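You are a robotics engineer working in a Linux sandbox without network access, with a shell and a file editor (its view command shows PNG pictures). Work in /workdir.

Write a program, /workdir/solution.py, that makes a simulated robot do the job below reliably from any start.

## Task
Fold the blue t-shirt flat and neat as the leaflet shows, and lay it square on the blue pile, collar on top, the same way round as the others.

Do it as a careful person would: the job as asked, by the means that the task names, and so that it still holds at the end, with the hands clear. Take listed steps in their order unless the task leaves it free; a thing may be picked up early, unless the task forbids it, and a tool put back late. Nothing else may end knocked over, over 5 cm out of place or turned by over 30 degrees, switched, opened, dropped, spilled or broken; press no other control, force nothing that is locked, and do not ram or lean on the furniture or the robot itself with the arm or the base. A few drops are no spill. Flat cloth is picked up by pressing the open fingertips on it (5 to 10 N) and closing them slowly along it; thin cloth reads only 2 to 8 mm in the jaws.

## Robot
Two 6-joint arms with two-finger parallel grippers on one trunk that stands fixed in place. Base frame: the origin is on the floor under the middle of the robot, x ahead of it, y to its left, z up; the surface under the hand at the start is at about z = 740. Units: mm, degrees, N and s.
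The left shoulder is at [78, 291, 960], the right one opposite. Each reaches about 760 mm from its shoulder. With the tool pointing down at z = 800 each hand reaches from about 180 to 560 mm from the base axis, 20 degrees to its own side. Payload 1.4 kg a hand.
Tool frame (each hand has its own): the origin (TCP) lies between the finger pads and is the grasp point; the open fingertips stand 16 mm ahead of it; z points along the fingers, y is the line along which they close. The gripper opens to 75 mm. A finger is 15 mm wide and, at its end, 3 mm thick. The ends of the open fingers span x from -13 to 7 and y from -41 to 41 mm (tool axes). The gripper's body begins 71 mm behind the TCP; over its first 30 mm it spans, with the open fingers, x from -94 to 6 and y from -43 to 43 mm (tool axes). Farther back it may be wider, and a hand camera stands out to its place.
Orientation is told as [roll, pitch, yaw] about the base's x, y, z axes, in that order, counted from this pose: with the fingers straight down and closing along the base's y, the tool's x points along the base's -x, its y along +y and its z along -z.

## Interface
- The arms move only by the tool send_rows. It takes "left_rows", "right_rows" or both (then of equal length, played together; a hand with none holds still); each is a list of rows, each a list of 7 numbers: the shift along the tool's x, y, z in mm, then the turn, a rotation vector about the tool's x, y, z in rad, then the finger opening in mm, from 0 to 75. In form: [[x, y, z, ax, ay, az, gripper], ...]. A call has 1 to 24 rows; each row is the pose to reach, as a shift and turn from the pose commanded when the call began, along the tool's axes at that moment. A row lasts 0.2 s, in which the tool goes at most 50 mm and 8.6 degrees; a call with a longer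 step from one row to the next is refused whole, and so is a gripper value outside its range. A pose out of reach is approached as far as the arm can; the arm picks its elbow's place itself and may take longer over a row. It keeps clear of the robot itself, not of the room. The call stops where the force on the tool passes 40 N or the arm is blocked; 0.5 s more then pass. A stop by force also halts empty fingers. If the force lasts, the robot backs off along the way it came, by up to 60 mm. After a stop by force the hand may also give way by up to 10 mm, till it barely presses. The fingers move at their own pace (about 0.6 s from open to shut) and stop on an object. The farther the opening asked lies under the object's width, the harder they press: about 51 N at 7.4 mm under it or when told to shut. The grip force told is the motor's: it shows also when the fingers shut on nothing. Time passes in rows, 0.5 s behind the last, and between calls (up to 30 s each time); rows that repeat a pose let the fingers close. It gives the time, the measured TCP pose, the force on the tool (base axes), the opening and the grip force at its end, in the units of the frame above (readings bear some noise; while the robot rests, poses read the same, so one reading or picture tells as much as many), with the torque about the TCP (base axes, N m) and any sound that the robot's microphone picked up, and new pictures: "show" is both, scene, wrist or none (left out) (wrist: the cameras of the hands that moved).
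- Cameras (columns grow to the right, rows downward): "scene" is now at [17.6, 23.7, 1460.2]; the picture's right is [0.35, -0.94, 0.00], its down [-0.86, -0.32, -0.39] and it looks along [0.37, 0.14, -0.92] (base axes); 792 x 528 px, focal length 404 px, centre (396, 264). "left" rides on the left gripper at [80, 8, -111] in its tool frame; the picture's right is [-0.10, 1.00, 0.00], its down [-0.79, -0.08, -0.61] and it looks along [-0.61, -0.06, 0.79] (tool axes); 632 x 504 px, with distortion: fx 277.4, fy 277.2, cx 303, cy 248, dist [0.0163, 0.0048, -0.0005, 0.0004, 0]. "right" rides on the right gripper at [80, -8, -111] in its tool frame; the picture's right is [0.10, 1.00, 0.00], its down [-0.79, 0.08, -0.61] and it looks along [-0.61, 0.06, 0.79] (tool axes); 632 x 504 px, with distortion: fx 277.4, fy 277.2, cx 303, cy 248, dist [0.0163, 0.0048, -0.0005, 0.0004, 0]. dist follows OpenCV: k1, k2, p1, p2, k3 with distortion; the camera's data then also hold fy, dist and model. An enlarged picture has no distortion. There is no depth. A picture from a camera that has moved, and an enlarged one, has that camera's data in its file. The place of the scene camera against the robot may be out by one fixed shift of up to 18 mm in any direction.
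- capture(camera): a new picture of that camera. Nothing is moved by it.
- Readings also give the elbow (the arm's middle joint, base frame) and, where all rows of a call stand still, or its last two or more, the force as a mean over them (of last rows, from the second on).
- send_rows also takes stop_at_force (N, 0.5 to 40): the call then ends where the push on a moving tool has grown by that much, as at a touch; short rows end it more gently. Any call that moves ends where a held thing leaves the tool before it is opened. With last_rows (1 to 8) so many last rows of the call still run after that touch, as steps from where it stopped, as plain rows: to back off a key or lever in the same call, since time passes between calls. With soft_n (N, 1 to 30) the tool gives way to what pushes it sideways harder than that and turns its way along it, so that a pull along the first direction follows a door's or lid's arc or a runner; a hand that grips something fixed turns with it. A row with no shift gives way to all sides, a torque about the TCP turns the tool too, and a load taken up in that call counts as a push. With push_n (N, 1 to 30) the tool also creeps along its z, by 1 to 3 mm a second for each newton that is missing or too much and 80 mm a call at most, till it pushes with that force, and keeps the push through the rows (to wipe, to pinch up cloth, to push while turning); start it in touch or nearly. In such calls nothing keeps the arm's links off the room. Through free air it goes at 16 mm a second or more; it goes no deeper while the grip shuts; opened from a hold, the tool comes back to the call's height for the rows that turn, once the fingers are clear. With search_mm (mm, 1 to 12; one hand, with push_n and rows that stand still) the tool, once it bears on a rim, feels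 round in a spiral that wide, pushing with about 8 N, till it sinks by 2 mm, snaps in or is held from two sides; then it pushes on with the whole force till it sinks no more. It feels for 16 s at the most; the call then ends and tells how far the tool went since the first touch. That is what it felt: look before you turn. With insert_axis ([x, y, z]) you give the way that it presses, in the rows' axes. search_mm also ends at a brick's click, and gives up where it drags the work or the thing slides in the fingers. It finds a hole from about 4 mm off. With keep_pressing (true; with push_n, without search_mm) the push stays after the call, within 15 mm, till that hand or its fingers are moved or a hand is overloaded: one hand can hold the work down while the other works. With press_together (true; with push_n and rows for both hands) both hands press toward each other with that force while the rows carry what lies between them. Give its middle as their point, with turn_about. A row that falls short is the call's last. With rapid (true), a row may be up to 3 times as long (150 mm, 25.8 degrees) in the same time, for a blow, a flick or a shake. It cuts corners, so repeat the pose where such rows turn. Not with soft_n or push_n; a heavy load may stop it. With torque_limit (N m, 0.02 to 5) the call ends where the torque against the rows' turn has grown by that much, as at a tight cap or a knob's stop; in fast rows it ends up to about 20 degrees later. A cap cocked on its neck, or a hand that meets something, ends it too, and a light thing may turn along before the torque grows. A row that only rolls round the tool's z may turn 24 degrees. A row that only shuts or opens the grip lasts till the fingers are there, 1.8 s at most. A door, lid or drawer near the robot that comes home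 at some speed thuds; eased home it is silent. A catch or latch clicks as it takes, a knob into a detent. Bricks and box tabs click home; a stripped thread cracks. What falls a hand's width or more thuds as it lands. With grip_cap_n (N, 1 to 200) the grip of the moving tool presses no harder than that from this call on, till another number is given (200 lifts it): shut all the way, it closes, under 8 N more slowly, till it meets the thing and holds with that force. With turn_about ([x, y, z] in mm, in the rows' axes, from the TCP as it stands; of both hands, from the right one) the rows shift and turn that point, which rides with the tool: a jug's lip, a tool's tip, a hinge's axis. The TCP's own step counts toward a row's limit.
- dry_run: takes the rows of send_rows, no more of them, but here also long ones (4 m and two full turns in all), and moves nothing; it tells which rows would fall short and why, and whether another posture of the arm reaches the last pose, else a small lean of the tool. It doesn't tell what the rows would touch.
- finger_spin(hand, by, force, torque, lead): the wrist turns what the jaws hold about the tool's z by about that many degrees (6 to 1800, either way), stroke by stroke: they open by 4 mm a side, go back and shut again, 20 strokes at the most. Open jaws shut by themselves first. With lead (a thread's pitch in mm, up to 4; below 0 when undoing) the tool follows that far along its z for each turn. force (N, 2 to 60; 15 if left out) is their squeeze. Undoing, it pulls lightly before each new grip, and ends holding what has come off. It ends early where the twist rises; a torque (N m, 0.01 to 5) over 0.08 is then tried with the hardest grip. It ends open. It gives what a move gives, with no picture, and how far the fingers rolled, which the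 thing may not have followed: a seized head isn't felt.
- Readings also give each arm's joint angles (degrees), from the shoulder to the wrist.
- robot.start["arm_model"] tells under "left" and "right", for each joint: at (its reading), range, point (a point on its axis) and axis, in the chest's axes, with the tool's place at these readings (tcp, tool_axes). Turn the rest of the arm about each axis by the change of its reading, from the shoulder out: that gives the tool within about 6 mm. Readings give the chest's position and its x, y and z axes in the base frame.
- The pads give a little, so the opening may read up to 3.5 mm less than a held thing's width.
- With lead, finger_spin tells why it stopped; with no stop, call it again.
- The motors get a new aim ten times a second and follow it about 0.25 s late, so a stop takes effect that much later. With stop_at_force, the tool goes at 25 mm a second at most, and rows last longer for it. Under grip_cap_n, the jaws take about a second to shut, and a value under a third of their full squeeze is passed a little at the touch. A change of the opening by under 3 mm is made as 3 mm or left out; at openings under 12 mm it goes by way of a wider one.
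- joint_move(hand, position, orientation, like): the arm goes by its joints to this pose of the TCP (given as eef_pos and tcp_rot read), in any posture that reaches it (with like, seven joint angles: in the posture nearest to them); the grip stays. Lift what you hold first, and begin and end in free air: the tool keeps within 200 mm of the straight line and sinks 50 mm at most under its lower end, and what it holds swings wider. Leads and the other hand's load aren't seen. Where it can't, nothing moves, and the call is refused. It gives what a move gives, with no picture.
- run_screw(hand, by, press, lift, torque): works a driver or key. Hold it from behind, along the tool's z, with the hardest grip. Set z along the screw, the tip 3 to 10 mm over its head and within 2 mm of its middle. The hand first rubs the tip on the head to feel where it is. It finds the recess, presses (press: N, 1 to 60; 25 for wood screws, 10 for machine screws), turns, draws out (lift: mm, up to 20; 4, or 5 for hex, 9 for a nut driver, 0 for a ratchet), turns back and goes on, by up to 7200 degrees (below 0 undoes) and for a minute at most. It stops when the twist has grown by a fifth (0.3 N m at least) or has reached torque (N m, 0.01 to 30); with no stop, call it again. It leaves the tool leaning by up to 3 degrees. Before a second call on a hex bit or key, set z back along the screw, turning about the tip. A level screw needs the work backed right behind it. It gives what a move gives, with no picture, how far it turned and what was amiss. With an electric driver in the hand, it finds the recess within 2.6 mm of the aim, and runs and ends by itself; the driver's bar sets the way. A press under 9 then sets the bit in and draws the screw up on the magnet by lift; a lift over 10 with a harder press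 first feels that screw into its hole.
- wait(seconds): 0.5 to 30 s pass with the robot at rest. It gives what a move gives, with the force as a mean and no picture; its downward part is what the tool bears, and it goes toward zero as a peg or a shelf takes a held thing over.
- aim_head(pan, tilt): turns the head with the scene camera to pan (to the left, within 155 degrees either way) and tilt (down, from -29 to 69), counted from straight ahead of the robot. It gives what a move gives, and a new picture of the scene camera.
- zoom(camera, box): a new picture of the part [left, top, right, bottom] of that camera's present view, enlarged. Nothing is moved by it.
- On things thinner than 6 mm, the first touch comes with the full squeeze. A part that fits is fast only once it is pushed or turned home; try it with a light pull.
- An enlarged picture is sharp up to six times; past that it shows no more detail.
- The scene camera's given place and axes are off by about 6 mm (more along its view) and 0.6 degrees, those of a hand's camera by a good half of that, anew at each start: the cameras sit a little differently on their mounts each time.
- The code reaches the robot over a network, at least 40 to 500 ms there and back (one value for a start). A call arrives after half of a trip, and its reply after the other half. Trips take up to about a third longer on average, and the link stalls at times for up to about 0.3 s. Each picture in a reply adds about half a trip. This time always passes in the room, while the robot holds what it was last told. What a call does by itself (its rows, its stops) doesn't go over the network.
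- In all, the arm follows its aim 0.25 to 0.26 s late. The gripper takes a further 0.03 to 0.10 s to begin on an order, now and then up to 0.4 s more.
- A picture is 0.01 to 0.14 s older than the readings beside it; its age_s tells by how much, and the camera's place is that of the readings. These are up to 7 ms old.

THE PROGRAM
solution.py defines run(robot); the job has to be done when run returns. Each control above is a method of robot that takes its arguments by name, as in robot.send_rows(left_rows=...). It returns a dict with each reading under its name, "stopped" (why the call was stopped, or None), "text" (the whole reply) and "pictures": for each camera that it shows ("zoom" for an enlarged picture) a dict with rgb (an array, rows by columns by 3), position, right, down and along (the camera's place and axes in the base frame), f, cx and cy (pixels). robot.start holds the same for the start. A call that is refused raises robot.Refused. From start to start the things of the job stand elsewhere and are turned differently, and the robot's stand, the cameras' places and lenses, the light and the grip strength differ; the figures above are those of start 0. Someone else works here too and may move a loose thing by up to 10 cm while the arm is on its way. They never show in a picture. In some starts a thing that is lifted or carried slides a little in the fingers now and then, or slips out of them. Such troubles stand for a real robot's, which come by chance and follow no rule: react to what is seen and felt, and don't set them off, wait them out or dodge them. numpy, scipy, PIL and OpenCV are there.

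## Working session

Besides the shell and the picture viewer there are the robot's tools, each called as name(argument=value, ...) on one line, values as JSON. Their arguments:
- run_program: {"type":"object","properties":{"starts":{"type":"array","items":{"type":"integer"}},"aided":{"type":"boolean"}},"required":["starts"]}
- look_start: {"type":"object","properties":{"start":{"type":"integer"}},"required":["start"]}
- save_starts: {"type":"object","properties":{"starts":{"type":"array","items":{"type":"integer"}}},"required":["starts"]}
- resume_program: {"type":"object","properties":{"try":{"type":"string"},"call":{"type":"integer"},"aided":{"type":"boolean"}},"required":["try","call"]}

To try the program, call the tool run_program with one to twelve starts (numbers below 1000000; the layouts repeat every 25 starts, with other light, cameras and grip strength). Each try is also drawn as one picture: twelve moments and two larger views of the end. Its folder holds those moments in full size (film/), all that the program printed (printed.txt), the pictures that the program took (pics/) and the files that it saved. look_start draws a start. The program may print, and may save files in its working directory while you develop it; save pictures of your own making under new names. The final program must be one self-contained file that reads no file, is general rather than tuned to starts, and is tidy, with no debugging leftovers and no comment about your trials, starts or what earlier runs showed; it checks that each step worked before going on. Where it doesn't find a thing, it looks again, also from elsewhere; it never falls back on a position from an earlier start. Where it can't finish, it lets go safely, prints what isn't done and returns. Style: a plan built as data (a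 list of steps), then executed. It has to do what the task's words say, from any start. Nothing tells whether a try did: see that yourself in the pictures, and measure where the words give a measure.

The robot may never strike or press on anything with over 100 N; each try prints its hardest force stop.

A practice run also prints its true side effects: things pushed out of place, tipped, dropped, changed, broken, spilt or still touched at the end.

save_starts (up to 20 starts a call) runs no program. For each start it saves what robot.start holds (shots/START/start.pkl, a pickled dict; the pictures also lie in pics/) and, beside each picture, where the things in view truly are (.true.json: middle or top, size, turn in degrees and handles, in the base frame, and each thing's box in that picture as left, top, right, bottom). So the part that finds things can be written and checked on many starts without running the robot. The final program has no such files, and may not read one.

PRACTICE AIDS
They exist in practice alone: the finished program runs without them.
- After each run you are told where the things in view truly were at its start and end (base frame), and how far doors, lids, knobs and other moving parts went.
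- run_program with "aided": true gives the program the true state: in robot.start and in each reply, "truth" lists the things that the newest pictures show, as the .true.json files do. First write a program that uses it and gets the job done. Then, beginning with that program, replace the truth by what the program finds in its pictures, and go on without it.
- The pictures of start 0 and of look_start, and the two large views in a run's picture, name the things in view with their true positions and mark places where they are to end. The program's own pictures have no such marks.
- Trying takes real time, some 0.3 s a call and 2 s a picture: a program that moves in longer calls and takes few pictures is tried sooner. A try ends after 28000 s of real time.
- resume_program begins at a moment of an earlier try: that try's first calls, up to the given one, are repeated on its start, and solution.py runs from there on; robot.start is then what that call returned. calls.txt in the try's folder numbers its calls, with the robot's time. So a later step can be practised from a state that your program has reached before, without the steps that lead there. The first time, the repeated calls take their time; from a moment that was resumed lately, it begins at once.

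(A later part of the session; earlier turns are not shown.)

```bash
cd /workdir/src; sed -n 1,420p c_job.py
```

```text
# ---------------------------------------------------------------- the job

PARK = {h: (vec(130, 520 * SIDE[h], 965), ori(60 * SIDE[h])) for h in HANDS}
WORK_AREA = Spot((465, 100), 0).corners(295, 500)
GYRATION = 120.0                    # mean radius at which the table bears the pile
PACKET_Y, LANDING_Y = -75.0, 175.0  # where packet and pile lie side by side for both hands
TRIES = 3

# A pinch: where the inner finger stands, the way from the outer finger to it, the opening, the tool's axes.
Grip = namedtuple("Grip", "point inward opening axes")


def glide(start, goal):
    """Spots along the steady bend that leads from the start to the goal."""
    by = wrap(goal.angle - start.angle)
    chord = goal.point - start.point
    share = np.linspace(0, 1, int(np.linalg.norm(chord) / 15) + 2)
    length = share * np.sinc(share * by / 360) / np.sinc(by / 360)
    return [Spot(start.point + turn(UP, (s - 1) * by / 2) @ chord * k, start.angle + s * by) for s, k in zip(share, length)]


def push_line(start, goal):
    """For pushing the pile along that bend: the heading into the side to push on, the push's skew, and its place."""
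    by = wrap(goal.angle - start.angle)
    u, v = start.moved(0, 0, by / 2).local(goal.point)
    side = 90 * round(np.degrees(np.arctan2(v, u)) / 90)
    skew = np.arctan2(v, u) - np.radians(side)
    lever = GYRATION**2 * np.radians(by) / max(np.hypot(u, v), 1)
    return side, np.degrees(skew), -(lever + PILE[side // 90 % 2] * np.sin(np.clip(skew, -0.2, 0.2)))


class Job:
    def __init__(self, robot):
        self.arms = Arms(robot)
        self.eyes = Eyes(robot, self.arms)
        self.picture = None                         # of the whole work area
        self.shirt = None                           # at the hem's middle
        self.first_hem = self.first_side = None     # the hem's x as found, and the side that is folded first
        self.loose = ["sleeve", "hem"]              # of the side that is being folded
        self.outline = None                         # (u, v) round the strip, later round the packet
        self.off_middle = 0.0                       # the collar's v on the strip
        self.packet = self.length = None            # at its middle
        self.pile = self.home = None                # at its middle: now, and where it belongs
        self.top, self.print_to_pile = PILE[2], (PRINT_TO_PILE, 0, 0)

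    # ------------------------------------------------------------ finding things

    def survey(self):
        self.arms.travel(PARK)
        self.eyes.look_elsewhere()
        self.picture = self.eyes.zoom(WORK_AREA)

    def locate(self):
        cam = self.eyes.corrected(self.picture)
        mark, score = View(cam, self.top).find_print()
        log("pile", mark, score)  # DEV
        if score < 0.5:
            return False
        self.set_pile(mark.moved(*self.print_to_pile))
        view = View(cam, 2).without(self.pile)
        piece = view.piece()
        if piece is None:
            return False
        self.shirt, score = view.match_outline(OUTLINE, Spot((piece.min(0) + piece.max(0)) / 2, 0).moved(-NECK / 2))
        log("shirt", self.shirt, score)  # DEV
        self.first_hem, self.first_side = self.shirt.point[0], -1 if self.shirt.point[1] > 0 else 1
        frame = turn(vec(0, 1, 0), 30)      # the leaflet leans back behind the shirt's left shoulder
        self.arms.obstacles["leaflet"] = (self.shirt.at(NECK, 435) + frame @ vec(50, 0, 150), frame, vec(50, 300, 160))
        return score > 0.4

    def set_pile(self, spot):
        self.pile = spot
        self.arms.obstacles["pile"] = (spot.point, turn(UP, spot.angle), vec(*PILE[:2], self.top))

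    def calibrate(self):
        """Set the camera's height by the shirt's size, and its place by the fingertips held over the shirt."""
        view = View(self.eyes.corrected(self.picture), 2)
        scale = max(np.arange(0.955, 1.046, 0.005), key=lambda s: view.match_outline(OUTLINE * s, self.shirt, 8, 1)[1])
        self.eyes.error[2] += (view.cam["position"][2] - view.z) * (1 - 1 / scale)
        for ahead in (430, 460, 400):
            tips = {h: self.shirt.at(ahead - self.shirt.point[0], 70 * SIDE[h]) for h in HANDS}
            tips = {h: p + (view.cam["position"] - p) * 0.105 for h, p in tips.items()}
            axes = {h: turn(vec(0, 1, 0), 12) @ ori(-90 * SIDE[h], 35) for h in HANDS}
            self.arms.travel({h: (tips[h], axes[h]) for h in HANDS}, dict.fromkeys(HANDS, 0))
            errors = [e for h in HANDS if (e := self.eyes.fingertip_error(*self.arms.measured(h))) is not None]
            log("scale", scale, "tips", errors)  # DEV
            if len(errors) == 2 and np.linalg.norm(errors[0] - errors[1]) < 32:
                self.eyes.error += np.mean(errors, 0)
                return
        print("The fingertips were not seen clearly; going on with the camera's given place.")

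    def look(self, spot, half_length, half_width, height):
        """Take the arms out of the way and look at the cloth about this spot."""
        self.arms.travel(PARK)
        for area in (spot.corners(half_length, half_width), WORK_AREA, WORK_AREA):
            view = self.eyes.view(area, height).without(self.pile)
            if view.piece() is not None:
                return view
            self.eyes.look_elsewhere()
        raise Failed("the shirt is not in sight")

    def seen_pile(self):
        """Where the print on its top shirt shows the pile to be, or None."""
        view = self.eyes.view(self.pile.corners(250, 250), self.top)
        mark, score = view.match_print(self.pile.moved(*-np.array(self.print_to_pile)), 120, 45)
        log("pile", mark.moved(*self.print_to_pile), score)  # DEV
        return mark.moved(*self.print_to_pile) if score > 0.55 else None

    def find_pile(self):
        self.arms.travel(PARK)
        for _ in range(TRIES):
            if spot := self.seen_pile():
                return self.set_pile(spot)
            self.eyes.look_elsewhere()
        raise Failed("the pile is not in sight")

    def pile_moved(self):
        """A glance past the arms: True if the pile is not where it was."""
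        spot = self.seen_pile()
        moved = spot is not None and not spot.near(self.pile, 15, 8)
        if moved:
            self.set_pile(spot)
        return moved

    def find_packet(self):
        """Measure the folded shirt on the table."""
        view = self.look(self.packet, 230, 230, 20)
        piece = view.piece()
        middle, sides, angle = cv2.minAreaRect(piece[:, :2].astype(np.float32))
        spot = Spot(middle, self.packet.angle + wrap(angle + 90 * (sides[1] > sides[0]) - self.packet.angle, 180))
        spot, widths = view.band(spot, np.linspace(-80, 60, 11))
        across = spot.at(0, np.linspace(-60, 60, 13))
        fold, collar = np.median(view.reach(across, -spot.u)), view.reach(across, spot.u).max()
        self.length = fold + collar - P("LB", 6)
        self.packet = spot.moved(self.length / 2 - fold)
        self.outline = np.c_[self.packet.local(piece[::4])]
        log("packet", self.packet, "length", self.length, widths)  # DEV
        if widths.max() > 235 or not 170 < self.length < 270:
            raise Failed("the shirt does not lie folded to the size of the pile")

    # ------------------------------------------------------------ taking and leaving cloth

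    def grip_at(self, hand, point, inward, opening, spread, other=None):
        """The roomiest pinch that closes within the spread of the inward heading."""
        off, flip, tilt = grid(np.arange(-spread, spread + 1, 5.0), [-90, 90], np.arange(-35, 38, 5.0))
        axes, ways = ori(inward + off + flip, tilt), np.array([heading(inward + a) for a in off])
        eye = axes @ CAMERA_IN_TOOL     # the stand must not hide the fingertips from the hand's camera
        hidden = PLATE[1][0] - point[0] + 18 - eye[:, 0] * np.minimum(85 / eye[:, 2], 1)
        middle = point - ways * opening / 2
        tips = np.stack([middle - 4 * UP, point - 4 * UP + 0 * ways, middle + 50 * UP], 1)
        balls = other and posture(OTHER[hand], other.point, other.axes)[2]
        cost = abs(off) + 0.3 * abs(tilt) + 500 * (hidden > 8) + 0.5 * np.maximum(hidden + 15, 0)
        i, room = self.arms.choose(hand, tips, np.repeat(axes[:, None], 3, 1), cost, balls)
        log("grip", hand, point, "off", off[i], "yaw", inward + off[i] + flip[i], "tilt", tilt[i], "room", round(room))  # DEV
        return Grip(point, ways[i], opening, axes[i])

    def sight(self, hand, point, outline, height):
        """How far from its expected place the hand's own camera shows the outline near this point."""
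        offset, score = self.eyes.edge_near(hand, outline[np.linalg.norm(outline - point, axis=1) < 105], height)
        log("sighted", hand, offset[:2], score)  # DEV
        _D.setdefault("sights", []).append((hand, point, outline, height, self.arms.last["pictures"][hand], self.eyes.mounts)); _pk.dump(_D["sights"], open("sights.pkl", "wb"))  # DEV
        if score < 0.12:
            raise Missed("the cloth's edge is not where it was seen")
        return offset

    def pinch(self, grips, outline, thickness, force=4.5):
        """Press the open fingertips on the cloth and draw the outer ones in. Gives each hand's sighted offset."""
        arms, hands = self.arms, list(grips)
        middle = {h: g.point - g.inward * g.opening / 2 for h, g in grips.items()}
        arms.travel({h: (middle[h] + (thickness + 50) * UP, grips[h].axes) for h in hands}, dict.fromkeys(hands, 75))
        arms.move({h: [(middle[h] + (thickness + 16 + arms.droop(h, 75)) * UP, None, None)] for h in hands}, show="wrist")
        offsets = {h: self.sight(h, grips[h].point, outline, thickness / 2) for h in hands}
        for attempt in range(3):
            spots = {h: middle[h] + offsets[h] + 4 * attempt * grips[h].inward + arms.droop(h, grips[h].opening) * UP
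                     for h in hands}
            arms.move({h: [(spots[h] + z * UP, None, grips[h].opening) for z in (thickness + 14, thickness + 14, 9 + thickness / 5)]
                       for h in hands})
            arms.press(hands, force + 2.5 * attempt)
            shares = np.minimum(np.arange(1, 10) / 7, 1)
            arms.move({h: [(arms.aim[h][0] + grips[h].inward * grips[h].opening / 2 * s, None, grips[h].opening * (1 - s))
                           for s in shares] for h in hands})
            hands = [h for h in hands if not arms.holds(h, 1.3 - 0.4 * attempt)]
            if not hands:
                return offsets
            log("MISSED", hands)  # DEV
            arms.shift(dict.fromkeys(hands, 25 * UP), gap=20)
        raise Missed("the cloth could not be pinched")

    def play(self, poses, **options):
        if not self.arms.move(poses, **options) or not all(map(self.arms.holds, poses)):
            raise Missed("the cloth was not carried all the way")

    def carry(self, tips, **options):
        """Carry the pinched cloth along {hand: tips}."""
        self.play(self.arms.course(tips, {h: self.arms.aim[h][1] for h in tips}), **options)

    def abreast(self, stations, apart):
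        """Poses of two hands that face each other and close along u, at stations (spot, height, pitch, give).

        The hands lean away from the robot, by the same angle times each station's give, as far as reach asks."""
        tilts, best = np.arange(10, 56, 5.0), None
        tips = {h: np.array([spot.at(0, apart * SIDE[h], z) for spot, z, *_ in stations]) for h in HANDS}
        for lean in range(0, 61, 10):
            axes = {h: np.stack([turn(spot.v, pitch - give * lean) @ ori(np.clip(spot.angle, -14, 20) - 90 * SIDE[h], tilts)
                                 for spot, _, pitch, give in stations], 1) for h in HANDS}
            (left, left_balls), (right, right_balls) = (self.arms.slack(h, tips[h], axes[h]) for h in HANDS)
            room = np.minimum(np.minimum.outer(left.min(-1), right.min(-1)),
                              arm_gap(left_balls[:, None], right_balls).min(-1) - 10)
            merit = np.minimum(room, 12) - 0.1 * (np.add.outer(abs(tilts - 30), abs(tilts - 30)) + lean)
            picks = np.unravel_index(merit.argmax(), merit.shape)
            if best is None or merit.max() > best[0]:
                best = merit.max(), {h: list(zip(tips[h], axes[h][i])) for h, i in zip(HANDS, picks)}
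                note = tilts[list(picks)], lean, round(room[picks])  # DEV
        log("abreast", *note[:2], "room", note[2])  # DEV
        return best[1]

    def let_go(self, sweeps, opening):
        """Open, stroke the pinched part flat and lift the hands off."""
        tips = {h: self.arms.aim[h][0] + self.arms.droop(h, opening) * UP for h in sweeps}
        self.arms.move({h: [(tips[h], None, opening)] * 2 + [(tips[h] + by, None, None)] for h, by in sweeps.items()}, step=12)
        self.arms.lift(list(sweeps))

    def lay(self, tips, sweeps, opening, wanted=None):
        """Carry the cloth along {hand: tips} and leave it there."""
        count = len(next(iter(tips.values())))
        poses = self.arms.course({h: np.r_[tips[h], [tips[h][-1] + sweeps[h]]] for h in tips},
                                 wanted or {h: self.arms.aim[h][1] for h in tips},
                                 np.minimum(np.arange(1, count + 2) / count, 1))
        self.play({h: poses[h][:-1] for h in poses})
        self.let_go(sweeps, opening)

    def withdraw(self):
        """Put down what is held, open the hands and take them out of the way."""
        arms = self.arms
        holding = [h for h in HANDS if arms.holds(h) and arms.aim[h][0][2] > TABLE + 90]
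        if holding:
            arms.move(arms.course({h: np.linspace(arms.aim[h][0], (*arms.aim[h][0][:2], TABLE + 80), 6)[1:] for h in holding},
                                  {h: arms.aim[h][1] for h in holding}))
        arms.shift(dict.fromkeys(HANDS, 0 * UP), gap=30, hold=2)
        if low := [h for h in HANDS if arms.aim[h][0][2] < TABLE + 110]:
            arms.lift(low, 70)
        arms.travel(PARK)

    def twirl(self, start, goal, height):
        """One hand's open fingertips bear on the packet, and slide and turn it from the start to the goal."""
        arms, choices = self.arms, []
        share = np.r_[0, np.linspace(0, 1, 26), 1]
        tips = start.at(0, 0, height) + np.outer(share, goal.point - start.point)
        tips[[0, -1], 2] += 60
        way, first = grid([-1, 1], np.arange(-180, 180, 10.0))
        by = way * (way * (goal.angle - start.angle) % 360)
        by += np.clip(by / 3, -P("LAG", 15), P("LAG", 15))      # the cloth trails the fingers
        axes = ori(first[:, None] + np.outer(by, share))
        for h in HANDS:
            i, room = arms.choose(h, tips, axes, abs(by) / 10 + abs(wrap(first + by / 2 - goal.angle, 180)) / 30)
            choices.append((min(room, 15) - abs(by[i]) / 10, h, i))
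        _, hand, i = max(choices)
        log("twirl", hand, by[i], "first", first[i], "room", _ + abs(by[i]) / 10)  # DEV
        arms.travel({hand: (tips[0], axes[i, 0])}, {hand: 75})
        arms.move({hand: [(tips[1], None, None)]})
        arms.press([hand], P("TF", 4))
        tips[1:-1, 2] = arms.aim[hand][0][2]
        arms.move({hand: [(tip, a, None) for tip, a in zip(tips[1:-1], axes[i, 1:-1])]}, step=12, smooth=True)
        arms.lift([hand], 70)

    # ------------------------------------------------------------ sides and sleeves in

    def fold_side(self, order):
        """One hand takes the sleeve and the other the side by the hem; both lay them over the back."""
        side, shirt = self.first_side * order, self.shirt
        far, near = HANDS[::side]
        inward, outward = shirt.angle - 90 * side, shirt.v * side
        corner = shirt.at(max(P("UN", 20), 190 - shirt.at(0, 132 * side)[0]), 133 * side)
        sleeve = self.grip_at(far, shirt.at(330, 226 * side), inward, 30, 45)
        hem = self.grip_at(near, corner, inward, 34, 20, sleeve)
        parts = {"sleeve": (far, self.grip_at(far, sleeve.point, inward, 30, 45, hem)), "hem": (near, hem)}
        grips = dict(parts[name] for name in self.loose)
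        self.pinch(grips, shirt.at(*(LEFT_HALF[LEFT_HALF[:, 1] > 105] * (1, side)).T), 4, 5.5)
        # The first side also draws the shirt toward the middle, where both hands reach the second.
        pull = max(-side * shirt.point[1] - np.interp(shirt.point[0], (200, 295), (28, 0)), 0) * (order > 0 and len(grips) > 1)
        t, tips = np.linspace(0, np.pi, P("N", 32) + 1)[1:], {}
        arcs = {far: (P("DF", 248), P("HF", 95), 55 if side > 0 else 15), near: (P("DN", 62), P("HN", 32), 10)}
        for h in grips:
            way, arch, clear = arcs[h]
            height = np.maximum(arch * np.sin(t) + 3 + 12 * t / np.pi, clear * (t < 1.5) * (pull > 8))
            start = self.arms.measured(h)[0] * (1, 1, 0) + self.arms.ground[h] * UP
            tips[h] = start + np.outer(pull + way / 2 * (np.cos(t) - 1), outward) + np.outer(height, UP)
        if pull > 8:
            self.carry({h: np.linspace(self.arms.measured(h)[0] + 8 * UP, tips[h][0], 6) for h in tips}, step=12)
        self.shirt = shirt.moved(0, side * (pull + 8))
        self.lay(tips, {h: -outward * (25 if h == far else 20) for h in tips}, 24)

    def side_is_in(self, order):
        side = self.first_side * order
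        view = self.look(self.shirt.moved(NECK / 2), 300, 320, 4)
        half = np.c_[OUTLINE[:, 0], np.minimum(OUTLINE[:, 1] * self.first_side, 88) * self.first_side]
        self.shirt, score = view.match_outline(half[half[:, 1] * side < 70], self.shirt, 110 if order > 0 else 30)
        stations = np.linspace(60, 400, 18)
        edge = view.reach(self.shirt.at(stations), self.shirt.v * side)
        log("half", self.shirt, score, edge[::2])  # DEV
        if score < 0.3:
            raise Failed("the shirt's outline is no longer recognised")
        self.loose = [name for name, part in (("sleeve", stations > 250), ("hem", stations < 150)) if edge[part].max() > 135]
        if self.loose:
            return False
        self.loose = ["sleeve", "hem"]
        if order < 0:
            self.find_strip(view)
        return True

    def find_strip(self, view=None):
        """Measure the shirt with both sides in."""
        view = view or self.look(self.shirt.moved(NECK / 2), 300, 250, 4)
        strip, widths = view.band(self.shirt, np.linspace(60, 390, 15))
        collar, _ = view.match_outline(COLLAR, strip, 50, 0, 0)
        ahead, self.off_middle = strip.local(collar.point)
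        hem = 100 - np.median(view.reach(strip.at(100, np.linspace(-60, 60, 7)), -strip.u))
        self.shirt = strip.moved(hem if strip.at(hem)[0] > view.hidden_to else ahead)
        self.outline = np.c_[self.shirt.local(view.piece()[::4])]
        log("strip", self.shirt, "length", ahead + NECK - hem, "off", self.off_middle, _, widths)  # DEV
        if widths.max() > 235:
            raise Failed("the sides do not lie folded in")

    def too_near(self, line):
        return line - self.shirt.at(0, vec(-70, 70))[:, 0].min()

    def draw_clear(self, line):
        """Slide the shirt away by its neck till its hem lies at this x, so that the hands have room there."""
        short = self.too_near(line)
        if short < 10:
            return
        start, choices = self.shirt.at(NECK - 26), []
        tips = self.shirt.at(*grid(NECK - 26 + vec(0, short), [0], [0, 50]))
        tilt, spin = grid(np.arange(0, 61, 5.0), np.arange(-90, 91, 15.0))
        for h in HANDS:
            way = start - arm_base(h)
            axes = ori(np.degrees(np.arctan2(way[1], way[0])), tilt, spin)
            i, room = self.arms.choose(h, tips, np.repeat(axes[:, None], 4, 1), 0.3 * tilt + 0.05 * abs(spin))
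            choices.append((min(room, 15) - tilt[i] / 10, h, axes[i]))
        _, hand, axes = max(choices)
        log("drag", hand, short, "room", _)  # DEV
        self.arms.travel({hand: (start + 50 * UP, axes)}, {hand: 0})
        self.arms.move({hand: [(start + 9 * UP, None, None)]})
        self.arms.press([hand], 4)
        self.arms.shift({hand: (short + 4) * self.shirt.u}, step=8)
        self.arms.lift([hand])
        self.shirt = self.shirt.moved(short)

    def corner_is_clear(self, line):
        return self.side_is_in(1) and self.too_near(line) < 20

    def hem_is_clear(self, line):
        self.find_strip()
        return self.too_near(line) < 14

    # ------------------------------------------------------------ hem to collar

    def facing(self, spot, pitch=0.0):
        """Axes for two hands that face each other across the spot and close along its u."""
        return {h: turn(spot.v, pitch) @ ori(spot.angle - 90 * SIDE[h], 30) for h in HANDS}

    def fold_hem(self):
        """Both hands raise the hem, draw the strip in, and lay the hem on the collar."""
        shirt, axes = self.shirt, self.facing(self.shirt)
        across = {h: P("HV", 58) * SIDE[h] for h in HANDS}
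        offsets = self.pinch({h: Grip(shirt.at(32, across[h]), shirt.u, 36, axes[h]) for h in HANDS},
                             shirt.at(*self.outline.T), 14)
        top = Spot((230, np.clip(shirt.point[1], -40, 40)), shirt.angle)
        tops = {h: top.at(0, across[h]) + offsets[h] for h in HANDS}
        self.carry({h: np.linspace(self.arms.aim[h][0], tops[h] + 190 * UP, 9)[1:] for h in HANDS}, step=20)
        view = self.eyes.view(top.moved(260).corners(130, 150), 4)
        lying, score = view.match_outline(self.outline[self.outline[:, 0] > 330], top.moved(305 - NECK), 50, 9)
        log("collar", np.array(top.local(lying.at(NECK))), lying.angle - top.angle, score)  # DEV
        end = lying.moved(self.outline[:, 0].max() - P("HS", 40))
        t = np.linspace(0, np.pi / 2, 13)[1:]
        self.packet = end.moved(-70)
        self.lay({h: tops[h] + np.outer(np.sin(t), end.at(0, across[h]) - top.at(0, across[h]))
                  + np.outer(30 + 160 * np.cos(t), UP) for h in HANDS},
                 dict.fromkeys(HANDS, 25 * end.u), 24, self.facing(end, 15))

    def hem_is_up(self):
        if self.packet is None:
            self.find_strip()
            return False
        self.find_packet()
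        return True

    # ------------------------------------------------------------ turned over, on the pile

    def turned(self):
        return Spot((max(self.first_hem + 92, 350), PACKET_Y), 183)

    def turn_round(self):
        """Turn the packet so that its fold lies away from the robot."""
        self.twirl(self.packet, self.turned(), 14)
        self.packet = self.turned()

    def is_turned(self):
        self.find_packet()
        return self.packet.near(self.turned(), 35, 16)

    def slide(self, goal, leans):
        """The left hand's open fingers push the pile over the table by one of its sides."""
        pile, arms = self.pile, self.arms
        side, _, offset = push_line(pile, goal)
        half, across = PILE[:2][::-1 if side % 180 else 1]
        offset = np.clip(offset, 58 - across, across - 58)
        faces = [s.moved(0, 0, side).moved(-half - P("PG", 6), offset) for s in glide(pile, goal)]
        faces = [faces[0].moved(-24)] * 2 + faces + [faces[-1].moved(-24)] * 2
        tips = np.array([f.point for f in faces])
        tips[[0, -1], 2] += self.top + 45
        lean, spin, roll = grid(leans, [0, 180], np.arange(-15, 16, 5))
        axes = ori(np.array([f.angle for f in faces]), lean[:, None], spin[:, None])
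        axes = np.array([[turn(f.u, r) for f in faces] for r in roll]) @ axes
        del arms.obstacles["pile"]
        i, room = arms.choose("left", tips, axes, 0.3 * abs(lean - leans[0]) + (180 - spin) / 30 + 2 * abs(roll))
        log("slide", pile, goal, "side", side, "skew", _, "offset", offset, "lean", lean[i], "spin", spin[i], "roll", roll[i], "room", round(room))  # DEV
        self.set_pile(pile)
```

```bash
cd /workdir/src; sed -n 420,570p c_job.py; cat dev_head.py mk.py x_dev.py brief.sh row.py
```

```text
        self.set_pile(pile)
        if room < -30:
            raise Failed("the hand has no room to slide the pile")
        arms.travel({"left": (tips[0], axes[i, 0])}, {"left": 75})
        if self.pile_moved():
            raise Missed("the pile has been moved")
        arms.move({"left": [(tips[1] + (7 + arms.droop("left", 75)) * UP, None, None)]}, step=20)
        arms.press(["left"], 3)
        if arms.ground["left"] > TABLE + 19:
            raise Missed("the fingers came down on something beside the pile")
        self.home = self.home or pile
        tips[1:-1, 2] = arms.measured("left")[0][2] + P("PH", 6)
        arms.move({"left": [(tip, a, None) for tip, a in zip(tips[1:-2], axes[i, 1:-2])]}, step=16, smooth=True)
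        self.set_pile(goal)
        arms.move({"left": [(tip, None, None) for tip in tips[-2:]]})

    def fetch_pile(self):
        """The pile stands beyond the right hand's reach: slide it nearer, to where a straight push brings it."""
        def effort(spot):
            _, skew, offset = push_line(self.pile, spot)
            return (skew / 3) ** 2 + (offset / 45) ** 2 + ((spot.point[0] - 410) / 60) ** 2 + ((spot.angle + 3) / 12) ** 2
        self.find_pile()
        spots = [Spot((x, LANDING_Y), angle) for angle in range(-24, 21, 2)
                 for x in np.arange(self.first_hem + 120, min(self.first_hem + 290, 526), 5)]
        self.slide(min(spots, key=effort), [0, -10, 10, -20, 20, -30])

    def pile_is_near(self):
        self.find_pile()
        return self.pile.point[1] < LANDING_Y + 50 and abs(self.pile.angle) < 35

    def way_over(self, fold, depth):
        """Both hands' poses from the pinch at the fold, up, and down onto the pile from its collar's end."""
        end = self.pile.moved(depth - self.length / 2 + P("DU", 0), P("DV", 0))
        high = PILE[2] + self.length - depth + P("CLR", 18)
        t = np.linspace(0, 1, 13)
        along, height = 100 * (2 - np.sin(t * np.pi / 2) - t), PILE[2] + P("EZ", 22) + 72 * (np.cos(t * np.pi / 2) + 1 - t)
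        stations = [(fold.moved(-5), 0, 8, 0), (fold.moved(-depth), 0, 8, 0), (fold.moved(-depth - 20), 80, 8, 0.2),
                    (fold.moved(-depth - 50), high, 0, 0.7), (end.moved(205), high, 0, 1)]
        stations += [(end.moved(a), z, -P("EP", 10) * s, 1 - s) for a, z, s in zip(along, height, t)]
        return self.abreast(stations, P("FV", 60))

    def turn_over(self):
        """Both hands lift the packet by its fold and lay it on the pile, face up."""
        def sighted(first, last):
            return {h: [(tip + offsets[h], axes, None) for tip, axes in poses[h][first:last]] for h in HANDS}
        fold, opening = Spot(self.packet.at(-self.length / 2), wrap(self.packet.angle + 180)), P("FO", 44)
        poses = self.way_over(fold, opening - 8)
        offsets = self.pinch({h: Grip(poses[h][1][0], -fold.u, opening, poses[h][1][1]) for h in HANDS},
                             self.packet.at(*self.outline.T), 40)
        self.play(sighted(2, 5), step=25, hold=1)
        if self.pile_moved():
            poses = self.way_over(fold, opening - 8)
        self.play(sighted(4, None))
        self.let_go(dict.fromkeys(HANDS, -P("SW", 25) * self.pile.u), P("REL", 30))

    def find_on_pile(self):
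        """Find the packet on the pile by its print."""
        self.arms.travel(PARK)
        mark, score = self.eyes.view(self.pile.corners(190, 190), PILE[2] + THICK).match_print(self.pile, 90, 40)
        self.packet = mark.moved(P("PU", 151) - self.length / 2, -self.off_middle)
        log("on pile", np.array(self.pile.local(self.packet.point)), wrap(mark.angle - self.pile.angle), score)  # DEV
        if score < 0.5:
            raise Failed("the shirt does not lie face up on the pile")
        self.top, self.print_to_pile = PILE[2] + THICK, (*mark.local(self.pile.point), self.pile.angle - mark.angle)
        self.set_pile(self.pile)

    def is_over(self):
        self.arms.travel(PARK)
        if self.eyes.view(self.packet.corners(230, 230), 20).without(self.pile).piece() is not None:
            self.find_packet()
            return False
        self.find_on_pile()
        return True

    def square_up(self):
        if not self.packet.near(self.pile, P("SQ", 7), 3):
            self.twirl(self.packet, self.pile, self.top - 8)

    def is_square(self):
        self.find_on_pile()
        return self.packet.near(self.pile, P("SQ2", 100), 30)

    def return_pile(self):
        self.slide(self.home, P("RL", [20, 30, 10, 0]))

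    def pile_is_home(self):
        self.find_pile()
        log("home", np.array(self.home.local(self.pile.point)), self.pile.angle - self.home.angle)  # DEV
        return self.pile.near(self.home, 25, 14)

    def perform(self, step):
        """Act and check, again while the check finds things as they were."""
        reason = "it did not come out right"
        for _ in range(TRIES):
            try:
                step.act(self, *step.arguments)
            except Missed as trouble:
                log("RETRY", trouble)  # DEV
                reason = trouble
                self.withdraw()
            if step.check(self, *step.arguments):
                return
            log("AGAIN", step.name)  # DEV
        raise Failed(reason)


# What is done, how it is checked, what both are given, and whether it is done even after a failure.
Step = namedtuple("Step", "name act check arguments always", defaults=[(), False])

PLAN = [
    Step("find the shirt and the pile", Job.survey, Job.locate),
    Step("set the camera by the fingertips", Job.calibrate, Job.locate),
    Step("fold the first side and sleeve in", Job.fold_side, Job.side_is_in, (1,)),
    Step("make room at the other corner", Job.draw_clear, Job.corner_is_clear, (184,)),
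    Step("fold the second side and sleeve in", Job.fold_side, Job.side_is_in, (-1,)),
    Step("make room at the hem", Job.draw_clear, Job.hem_is_clear, (228,)),
    Step("fold the hem to the collar", Job.fold_hem, Job.hem_is_up),
    Step("turn the packet round", Job.turn_round, Job.is_turned),
    Step("slide the pile within reach of both hands", Job.fetch_pile, Job.pile_is_near),
    Step("turn the packet over onto the pile", Job.turn_over, Job.is_over),
    Step("square it on the pile", Job.square_up, Job.is_square),
    Step("slide the pile back to its place", Job.return_pile, Job.pile_is_home, always=True),
]


def run(robot):
    job, undone = Job(robot), []
    first = dev_begin(job, robot)  # DEV
    for step in PLAN:
        if dev_step(job, PLAN.index(step), first, step.name): continue  # DEV
        if undone and not (step.always and job.home):
            undone += [] if step.always else [step.name]
            continue
        try:
            job.perform(step)
        except (Failed, robot.Refused) as trouble:
            log("FAILED", step.name, trouble)  # DEV
            print(f"Could not {step.name}: {trouble}.")
            undone.append(step.name)
            with suppress(Failed, robot.Refused):
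                job.withdraw()
    print("Not done: " + "; ".join(undone) if undone else "The shirt is folded and lies on the pile.")
import warnings; warnings.filterwarnings('ignore')
import numpy as _np, pickle as _pk, base64 as _b64
_np.set_printoptions(precision=1,suppress=True,linewidth=250,legacy='1.25')
_LOG=open('log.txt','w')
def log(*a): print(*[round(float(x),2) if isinstance(x,(float,_np.floating)) else x for x in a],file=_LOG,flush=True)
_D={'calls':0,'par':{},'truth':None}
def P(name,default): return _D['par'].get(name,default)
def trace(s,hs):
    L=s.last
    for h in hs:
        m,R=s.measured(h); e=Rotation.from_matrix(R@DOWN).as_euler('ZYX',degrees=True)*[1,-1,1]
        log(f"  t={L['clock']} {h[0]} aim {s.aim[h][0]} err {m-s.aim[h][0]} ori {e.round()} F {L[h+'_force']} gap {L[h+'_finger_gap']}")
    for l in L['text'].split('\n'):
        k=l.split(':')[0]
        if l and not any(k.endswith(x) for x in('clock','mean force','stops so far','eef_pos','tcp_rot','_force','torque','finger_gap','joint angles','elbow','chest position','chest axes','tilt',"z of")): log('>',l)
class _Spy:
    def __init__(s,r): s.r=r; s.start=r.start; s.Refused=r.Refused
    def __getattr__(s,n):
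        def f(**k):
            if n=='send_rows' and _D.get('film'): k['show']=P('show','wrist')
            out=getattr(s.r,n)(**k); _D['calls']+=1
            if n=='zoom':
                log('zoom call',_D['calls'],_D.get('name'))
                for t in out.get('truth',[]):
                    if t['name']=='blue t-shirt': log('  TRUTH c',t['centre'],'own',t['own_corners'],'top',t['top_z'],'neck',t['neck'],'corners',t['corners'])
                    elif t['name']=='folded blue t-shirt' and t['centre'][2]>762: log('  TRUTH pile',t['centre'],t['yaw']+90,t['tilt'])
            return out
        return f
def dev_begin(job,robot):
    job.arms.robot=job.eyes.robot=_Spy(robot)
    key=min(STATES,key=lambda k:abs(k-robot.start['clock']),default=None)
    if key is not None and robot.start['clock']>1:
        st=_pk.loads(_b64.b64decode(STATES[key])); _D['calls']=st['calls']
        for k,v in st['job'].items(): setattr(job,k,Spot(*v[1:]) if isinstance(v,tuple) and v[0]=='S' else v)
        job.eyes.error=st['error']; job.eyes.mounts=st.get('mounts',job.eyes.mounts); job.arms.obstacles=st['obstacles']; job.arms.gap=st['gap']; job.eyes.whole={**st['whole'],'rgb':_np.zeros((528,792,3))}; job.arms.aim=st['aim']
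        _D['layout']=st['layout']; return st['step']
    return 0
def dev_step(job,i,first,name):
    if i<first or i>STOP: return True
    if i==2: _D['layout']=int(_np.argmin([_np.abs(_np.r_[job.shirt.point[:2],job.pile.point[:2],job.pile.angle*2]-_np.array(l)*[1,1,1,1,2]).sum() for l in LAYOUTS]))
    _D['par']={**COMMON,**VARIANTS.get(_D.get('layout'),{})}; _D['name']=name
    L=job.arms.last
    st=dict(step=i,calls=_D['calls'],job={k:('S',v.point,v.angle) if isinstance(v,Spot) else v for k,v in vars(job).items() if k not in('arms','eyes','picture')},error=job.eyes.error,mounts=job.eyes.mounts,obstacles=job.arms.obstacles,gap=job.arms.gap,aim=job.arms.aim,layout=_D.get('layout'),whole={k:v for k,v in (job.eyes.whole or {}).items() if k!='rgb'})
    log('STEP',i,name,'call',_D['calls'],'t',L['clock'],*(('layout',_D['layout'],_D['par'],'error',job.eyes.error) if i==max(first,2) else ()))
    with open('states.txt','a') as f: print(i,_D['calls'],_b64.b64encode(_pk.dumps(st)).decode(),file=f)
    return False
LAYOUTS=[(253,33,532,446,1),(197,0,331,366,20),(174,13,356,450,-21),(197,0,373,442,-25),(216,-137,464,295,-27),(219,-78,427,356,-16),(177,-23,387,432,10),(170,61,353,452,1),(297,50,528,471,28),(177,-25,427,434,23),(200,-157,385,347,-13),(197,0,345,402,12),(297,100,468,488,30),(176,24,374,436,-11),(297,100,423,475,0),(225,-54,470,322,16),(197,0,400,425,-18),(266,63,397,413,-6),(200,46,376,472,-17),(178,-51,327,365,-23),(180,-54,367,316,12),(197,0,407,397,-10),(247,50,467,448,24),(172,48,348,474,10),(222,120,407,493,19)]
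"""mk.py [final] | [STOP=n] [COMMON={..}] [VARIANTS={..}] [R=run_dir:step,...]"""
import sys,re,os
os.chdir('/workdir/src')
body=''.join(open(f).read() for f in('a_core.py','b_see.py','c_job.py'))
if sys.argv[1:2]==['final']:
    body=''.join(l for l in body.splitlines(True) if '# DEV' not in l)
    assert not re.search(r'\bP\("',body)
    body=re.sub(r'\n{4,}','\n\n\n',body)
    open(sys.argv[2] if len(sys.argv)>2 else '../solution.py','w').write(body); sys.exit()
o=dict(STOP='99',COMMON='{}',VARIANTS='{}',R=''); o.update(a.split('=',1) for a in sys.argv[1:])
S={}
for r in filter(None,o['R'].split(',')):
    d,step=r.split(':'); d='/workdir/runs/'+d
    i,call,blob=[l.split() for l in open(d+'/states.txt') if l.split()[0]==step][0]
    t=[float(l.split()[1]) for l in open(d+'/calls.txt') if l.split()[0]==call][0]; S[t]=blob; print('resume',d,'call',call,'t',t)
open('../solution.py','w').write(open('dev_head.py').read()+f"STOP={o['STOP']}\nCOMMON={o['COMMON']}\nVARIANTS={o['VARIANTS']}\nSTATES={S}\n"+body+open('x_dev.py').read())

for d in $(ls -d /workdir/runs/$1_* | sort -t t -k3 -n); do echo "== ${d##*/} $(grep -h '^STEP 2' $d/log.txt | grep -o '{.*}')"; grep -h "${2:-^half\|^strip\|MISSED\|^> \|^sighted\|FAILED}" $d/log.txt | cut -c1-170 | awk '/^sighted|^MISSED/{printf "%s; ",$0; next}{print}'; done
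"""row.py RUN steps half scale z [starts] -- one row per start: top views centred on the shirt's true middle; step:n with n<0 from the end"""
from sheet import *
def shots(d):
    out={}; fs=sorted(glob.glob(d+'/pics/*zoom.png')); err=np.zeros(3); L=open(d+'/log.txt').read().split('\n'); n=sum(l.startswith('zoom call') for l in L); i=len(fs)-n
    for k,l in enumerate(L):
        if l.startswith('STEP'):
            step=int(l.split()[1])
            if 'error [' in l: err=np.array(l.split('error [')[1].split(']')[0].split(),float)
        if l.startswith('zoom call'):
            c=[x for x in L[k+1:k+4] if 'TRUTH c' in x]
            out.setdefault(step,[]).append((fs[i],eval(c[0].split('TRUTH c ')[1].split(' own')[0]) if c else None)); i+=1
    return out,err
if __name__=='__main__':
    H=int(sys.argv[3]); s=float(sys.argv[4]); cols=int(sys.argv[5]); ims=[]
    for d in dirs(sys.argv[1],sys.argv[6] if len(sys.argv)>6 else None):
        Z,err=shots(d)
        for st in sys.argv[2].split(','):
            k,n=(list(map(int,st.split(':')))+[-1])[:2]
            try: f,m=Z[k][n]; c=load(f)
            except (KeyError,IndexError): ims.append(np.zeros((int(np.ceil(2*H*s)),)*2+(3,),np.uint8)); continue
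            m=m or [450,0,745]; c['position']=c['position']-err; x,y=int(m[0])-5,int(m[1])
            im=top(c,min(m[2]+5,805),x-H,x+H,y-H,y+H,s,False); im=(255*(im/255.)**.8).astype(np.uint8)
            cv2.putText(im,d.split('start')[1]+':'+st,(3,14),0,.5,(255,0,0),2); ims.append(im)
    while len(ims)%cols: ims.append(ims[0]*0)
    h=min(i.shape[0] for i in ims); ims=[i[:h,:h] for i in ims]
    cv2.imwrite('/workdir/pics/m.png',np.vstack([np.hstack(ims[i:i+cols]) for i in range(0,len(ims),cols)])[:,:,::-1])
```

```bash
cd /workdir; ls; ls -d */ | head -30; ls runs 2>/dev/null | tail -20; cat src/fake.py src/pin.py
```

```text
__pycache__
dev
pics
runs
shots
solution.py
src
src_bak1
src_bak2
start0
tab.py
__pycache__/
dev/
pics/
runs/
shots/
src/
src_bak1/
src_bak2/
start0/
036_start19
036_start2
036_start22
036_start24
036_start3
036_start7
036_start8
036_start9
037_start100
037_start103
037_start104
037_start107
037_start108
037_start109
037_start110
037_start112
037_start115
037_start119
037_start122
037_start124
import sys,os,time,pickle,numpy as np
sys.path.insert(0,'/workdir/dev'); import importlib.util
sp=importlib.util.spec_from_file_location('f0','/workdir/dev/fake.py'); f0=importlib.util.module_from_spec(sp); sp.loader.exec_module(f0)
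os.makedirs('/tmp/fk',exist_ok=True)
ANG=[5.4,-0.1,0.2,-0.1,-0.7,2.2,-0.9,-1.1,0.1,-0.1,3.6,-0.1,-0.1,-0.3,-0.1,-1.4,0.1,-2.2,1.5,-0.9,-0.5,0.1,0.1,1.4,-1.9]
def one(k):
    os.makedirs(f'/tmp/fk/{k}',exist_ok=True); os.chdir(f'/tmp/fk/{k}')
    G={'print':lambda *a,**k:print(*a,**k) if 'file' in k or 'Could' in a[0] else None}; exec(compile(open('/workdir/solution.py').read(),'solution.py','exec'),G)
    J,Spot,Eyes=G['Job'],G['Spot'],G['Eyes']; l=G['LAYOUTS'][k]; PARK=G['PARK']
    class V:
        cam={'position':np.array([20,20,1460.])}; z=742
        def __init__(s,*a): pass
        def match_outline(s,o,g,*a): return g,1
        def reach(s,st,d): return np.full(len(st),63.)
        def without(s,p): return s
    def locate(s):
        s.shirt=Spot(l[:2],ANG[k]); s.set_pile(Spot(l[2:4],l[4])); s.length=222; s.first_hem=l[0]; s.first_side=-1 if l[1]>0 else 1; fr=G['turn'](np.array([0,1.,0]),30); s.arms.obstacles['leaflet']=(s.shirt.at(434,435)+fr@[50,0,150],fr,np.array([50,300,160.])); return True
    Eyes.look_elsewhere=lambda s,*a:setattr(s,"whole",f.start["pictures"]["scene"]); J.locate=locate; G['View']=V; Eyes.zoom=lambda s,p:s.whole; Eyes.view=lambda s,*a:V(); Eyes.fingertip_error=lambda s,*a:np.zeros(3)
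    def ok(s,*a):
        s.arms.travel(PARK); s.outline=np.array([[445.,0]]); return True
    def sidein(s,*a):
        s.shirt=s.shirt.moved(-10); return ok(s)
    def over(s):
        s.top=66; s.packet=s.pile.moved(10,10,5); s.set_pile(s.pile); return ok(s)
    for n in 'corner_is_clear hem_is_clear hem_is_up is_turned pile_is_near is_square pile_is_home find_pile'.split(): setattr(J,n,ok)
    J.side_is_in=sidein; J.is_over=over; J.pile_moved=lambda s:False
    J.sight=lambda s,*a:np.zeros(3)
    G['PLAN'][:]=[st._replace(act=getattr(J,st.act.__name__),check=getattr(J,st.check.__name__)) for st in G['PLAN']]
    if os.environ.get('SKIP'):
        def skip(s,*a): s.packet=Spot((435,np.clip(l[1],-40,40)),0)
        for i in range(2,7): G['PLAN'][i]=G['PLAN'][i]._replace(act=skip)
    f=f0.Fake(k,G); t=time.time(); G['run'](f)
    rooms={}; step=None
    for ln in open('log.txt'):
        if ln.startswith('STEP'): step=ln.split()[1]
        if ' room ' in ln and not ln.startswith('STEP'):
            r=float(ln.split()[-1])
            if r<0: rooms[step+ln.split()[0]]=min(rooms.get(step+ln.split()[0],0),r)
        if ln.startswith('travel lack') and float(ln.split()[2])>0: rooms[step+'travel']=-float(ln.split()[2])
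    return f'{k} t {round(f.t)} cpu {round(time.time()-t)} { {a:b for a,b in f.bad.items() if a[1]>30 or b<-7} } {rooms}'
if __name__=='__main__':
    from multiprocessing import Pool
    with Pool(2) as p:
        for r in p.imap(one,[int(a) for a in sys.argv[1:]] or range(25)): print(r,flush=True)
import sys,re
from sheet import *
# pin.py RUN steps : one line per pinch
for d in dirs(sys.argv[1],sys.argv[3] if len(sys.argv)>3 else None):
    step=None; prev={}
    for l in open(d+'/log.txt'):
        if l.startswith('STEP'): step=l.split()[1]
        m=re.match(r'  t=(\S+) (\w) aim \[(.*?)\] err \[(.*?)\] ori \[(.*?)\] F \[(.*?)\] gap (\S+)',l)
        if m:
            h=m[2]; r=dict(aim=np.array(m[3].split(),float),err=np.array(m[4].split(),float),ori=m[5].replace('.','').split(),F=np.array(m[6].split(','),float),gap=float(m[7]))
            p=prev.get(h)
            if p and p['gap']>20 and r['gap']<9 and r['aim'][2]<775 and step in sys.argv[2].split(','):
                print(d.split('start')[1].rjust(3),step,h,'xy',p['aim'][:2].round(),'z',p['aim'][2].round(),'meas',(p['aim'][2]+p['err'][2]).round(1),'F',p['F'][2],'ori',*p['ori'],'-> F',r['F'][2],'err',r['err'].round(),'gap',r['gap'])
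            prev[h]=r
```

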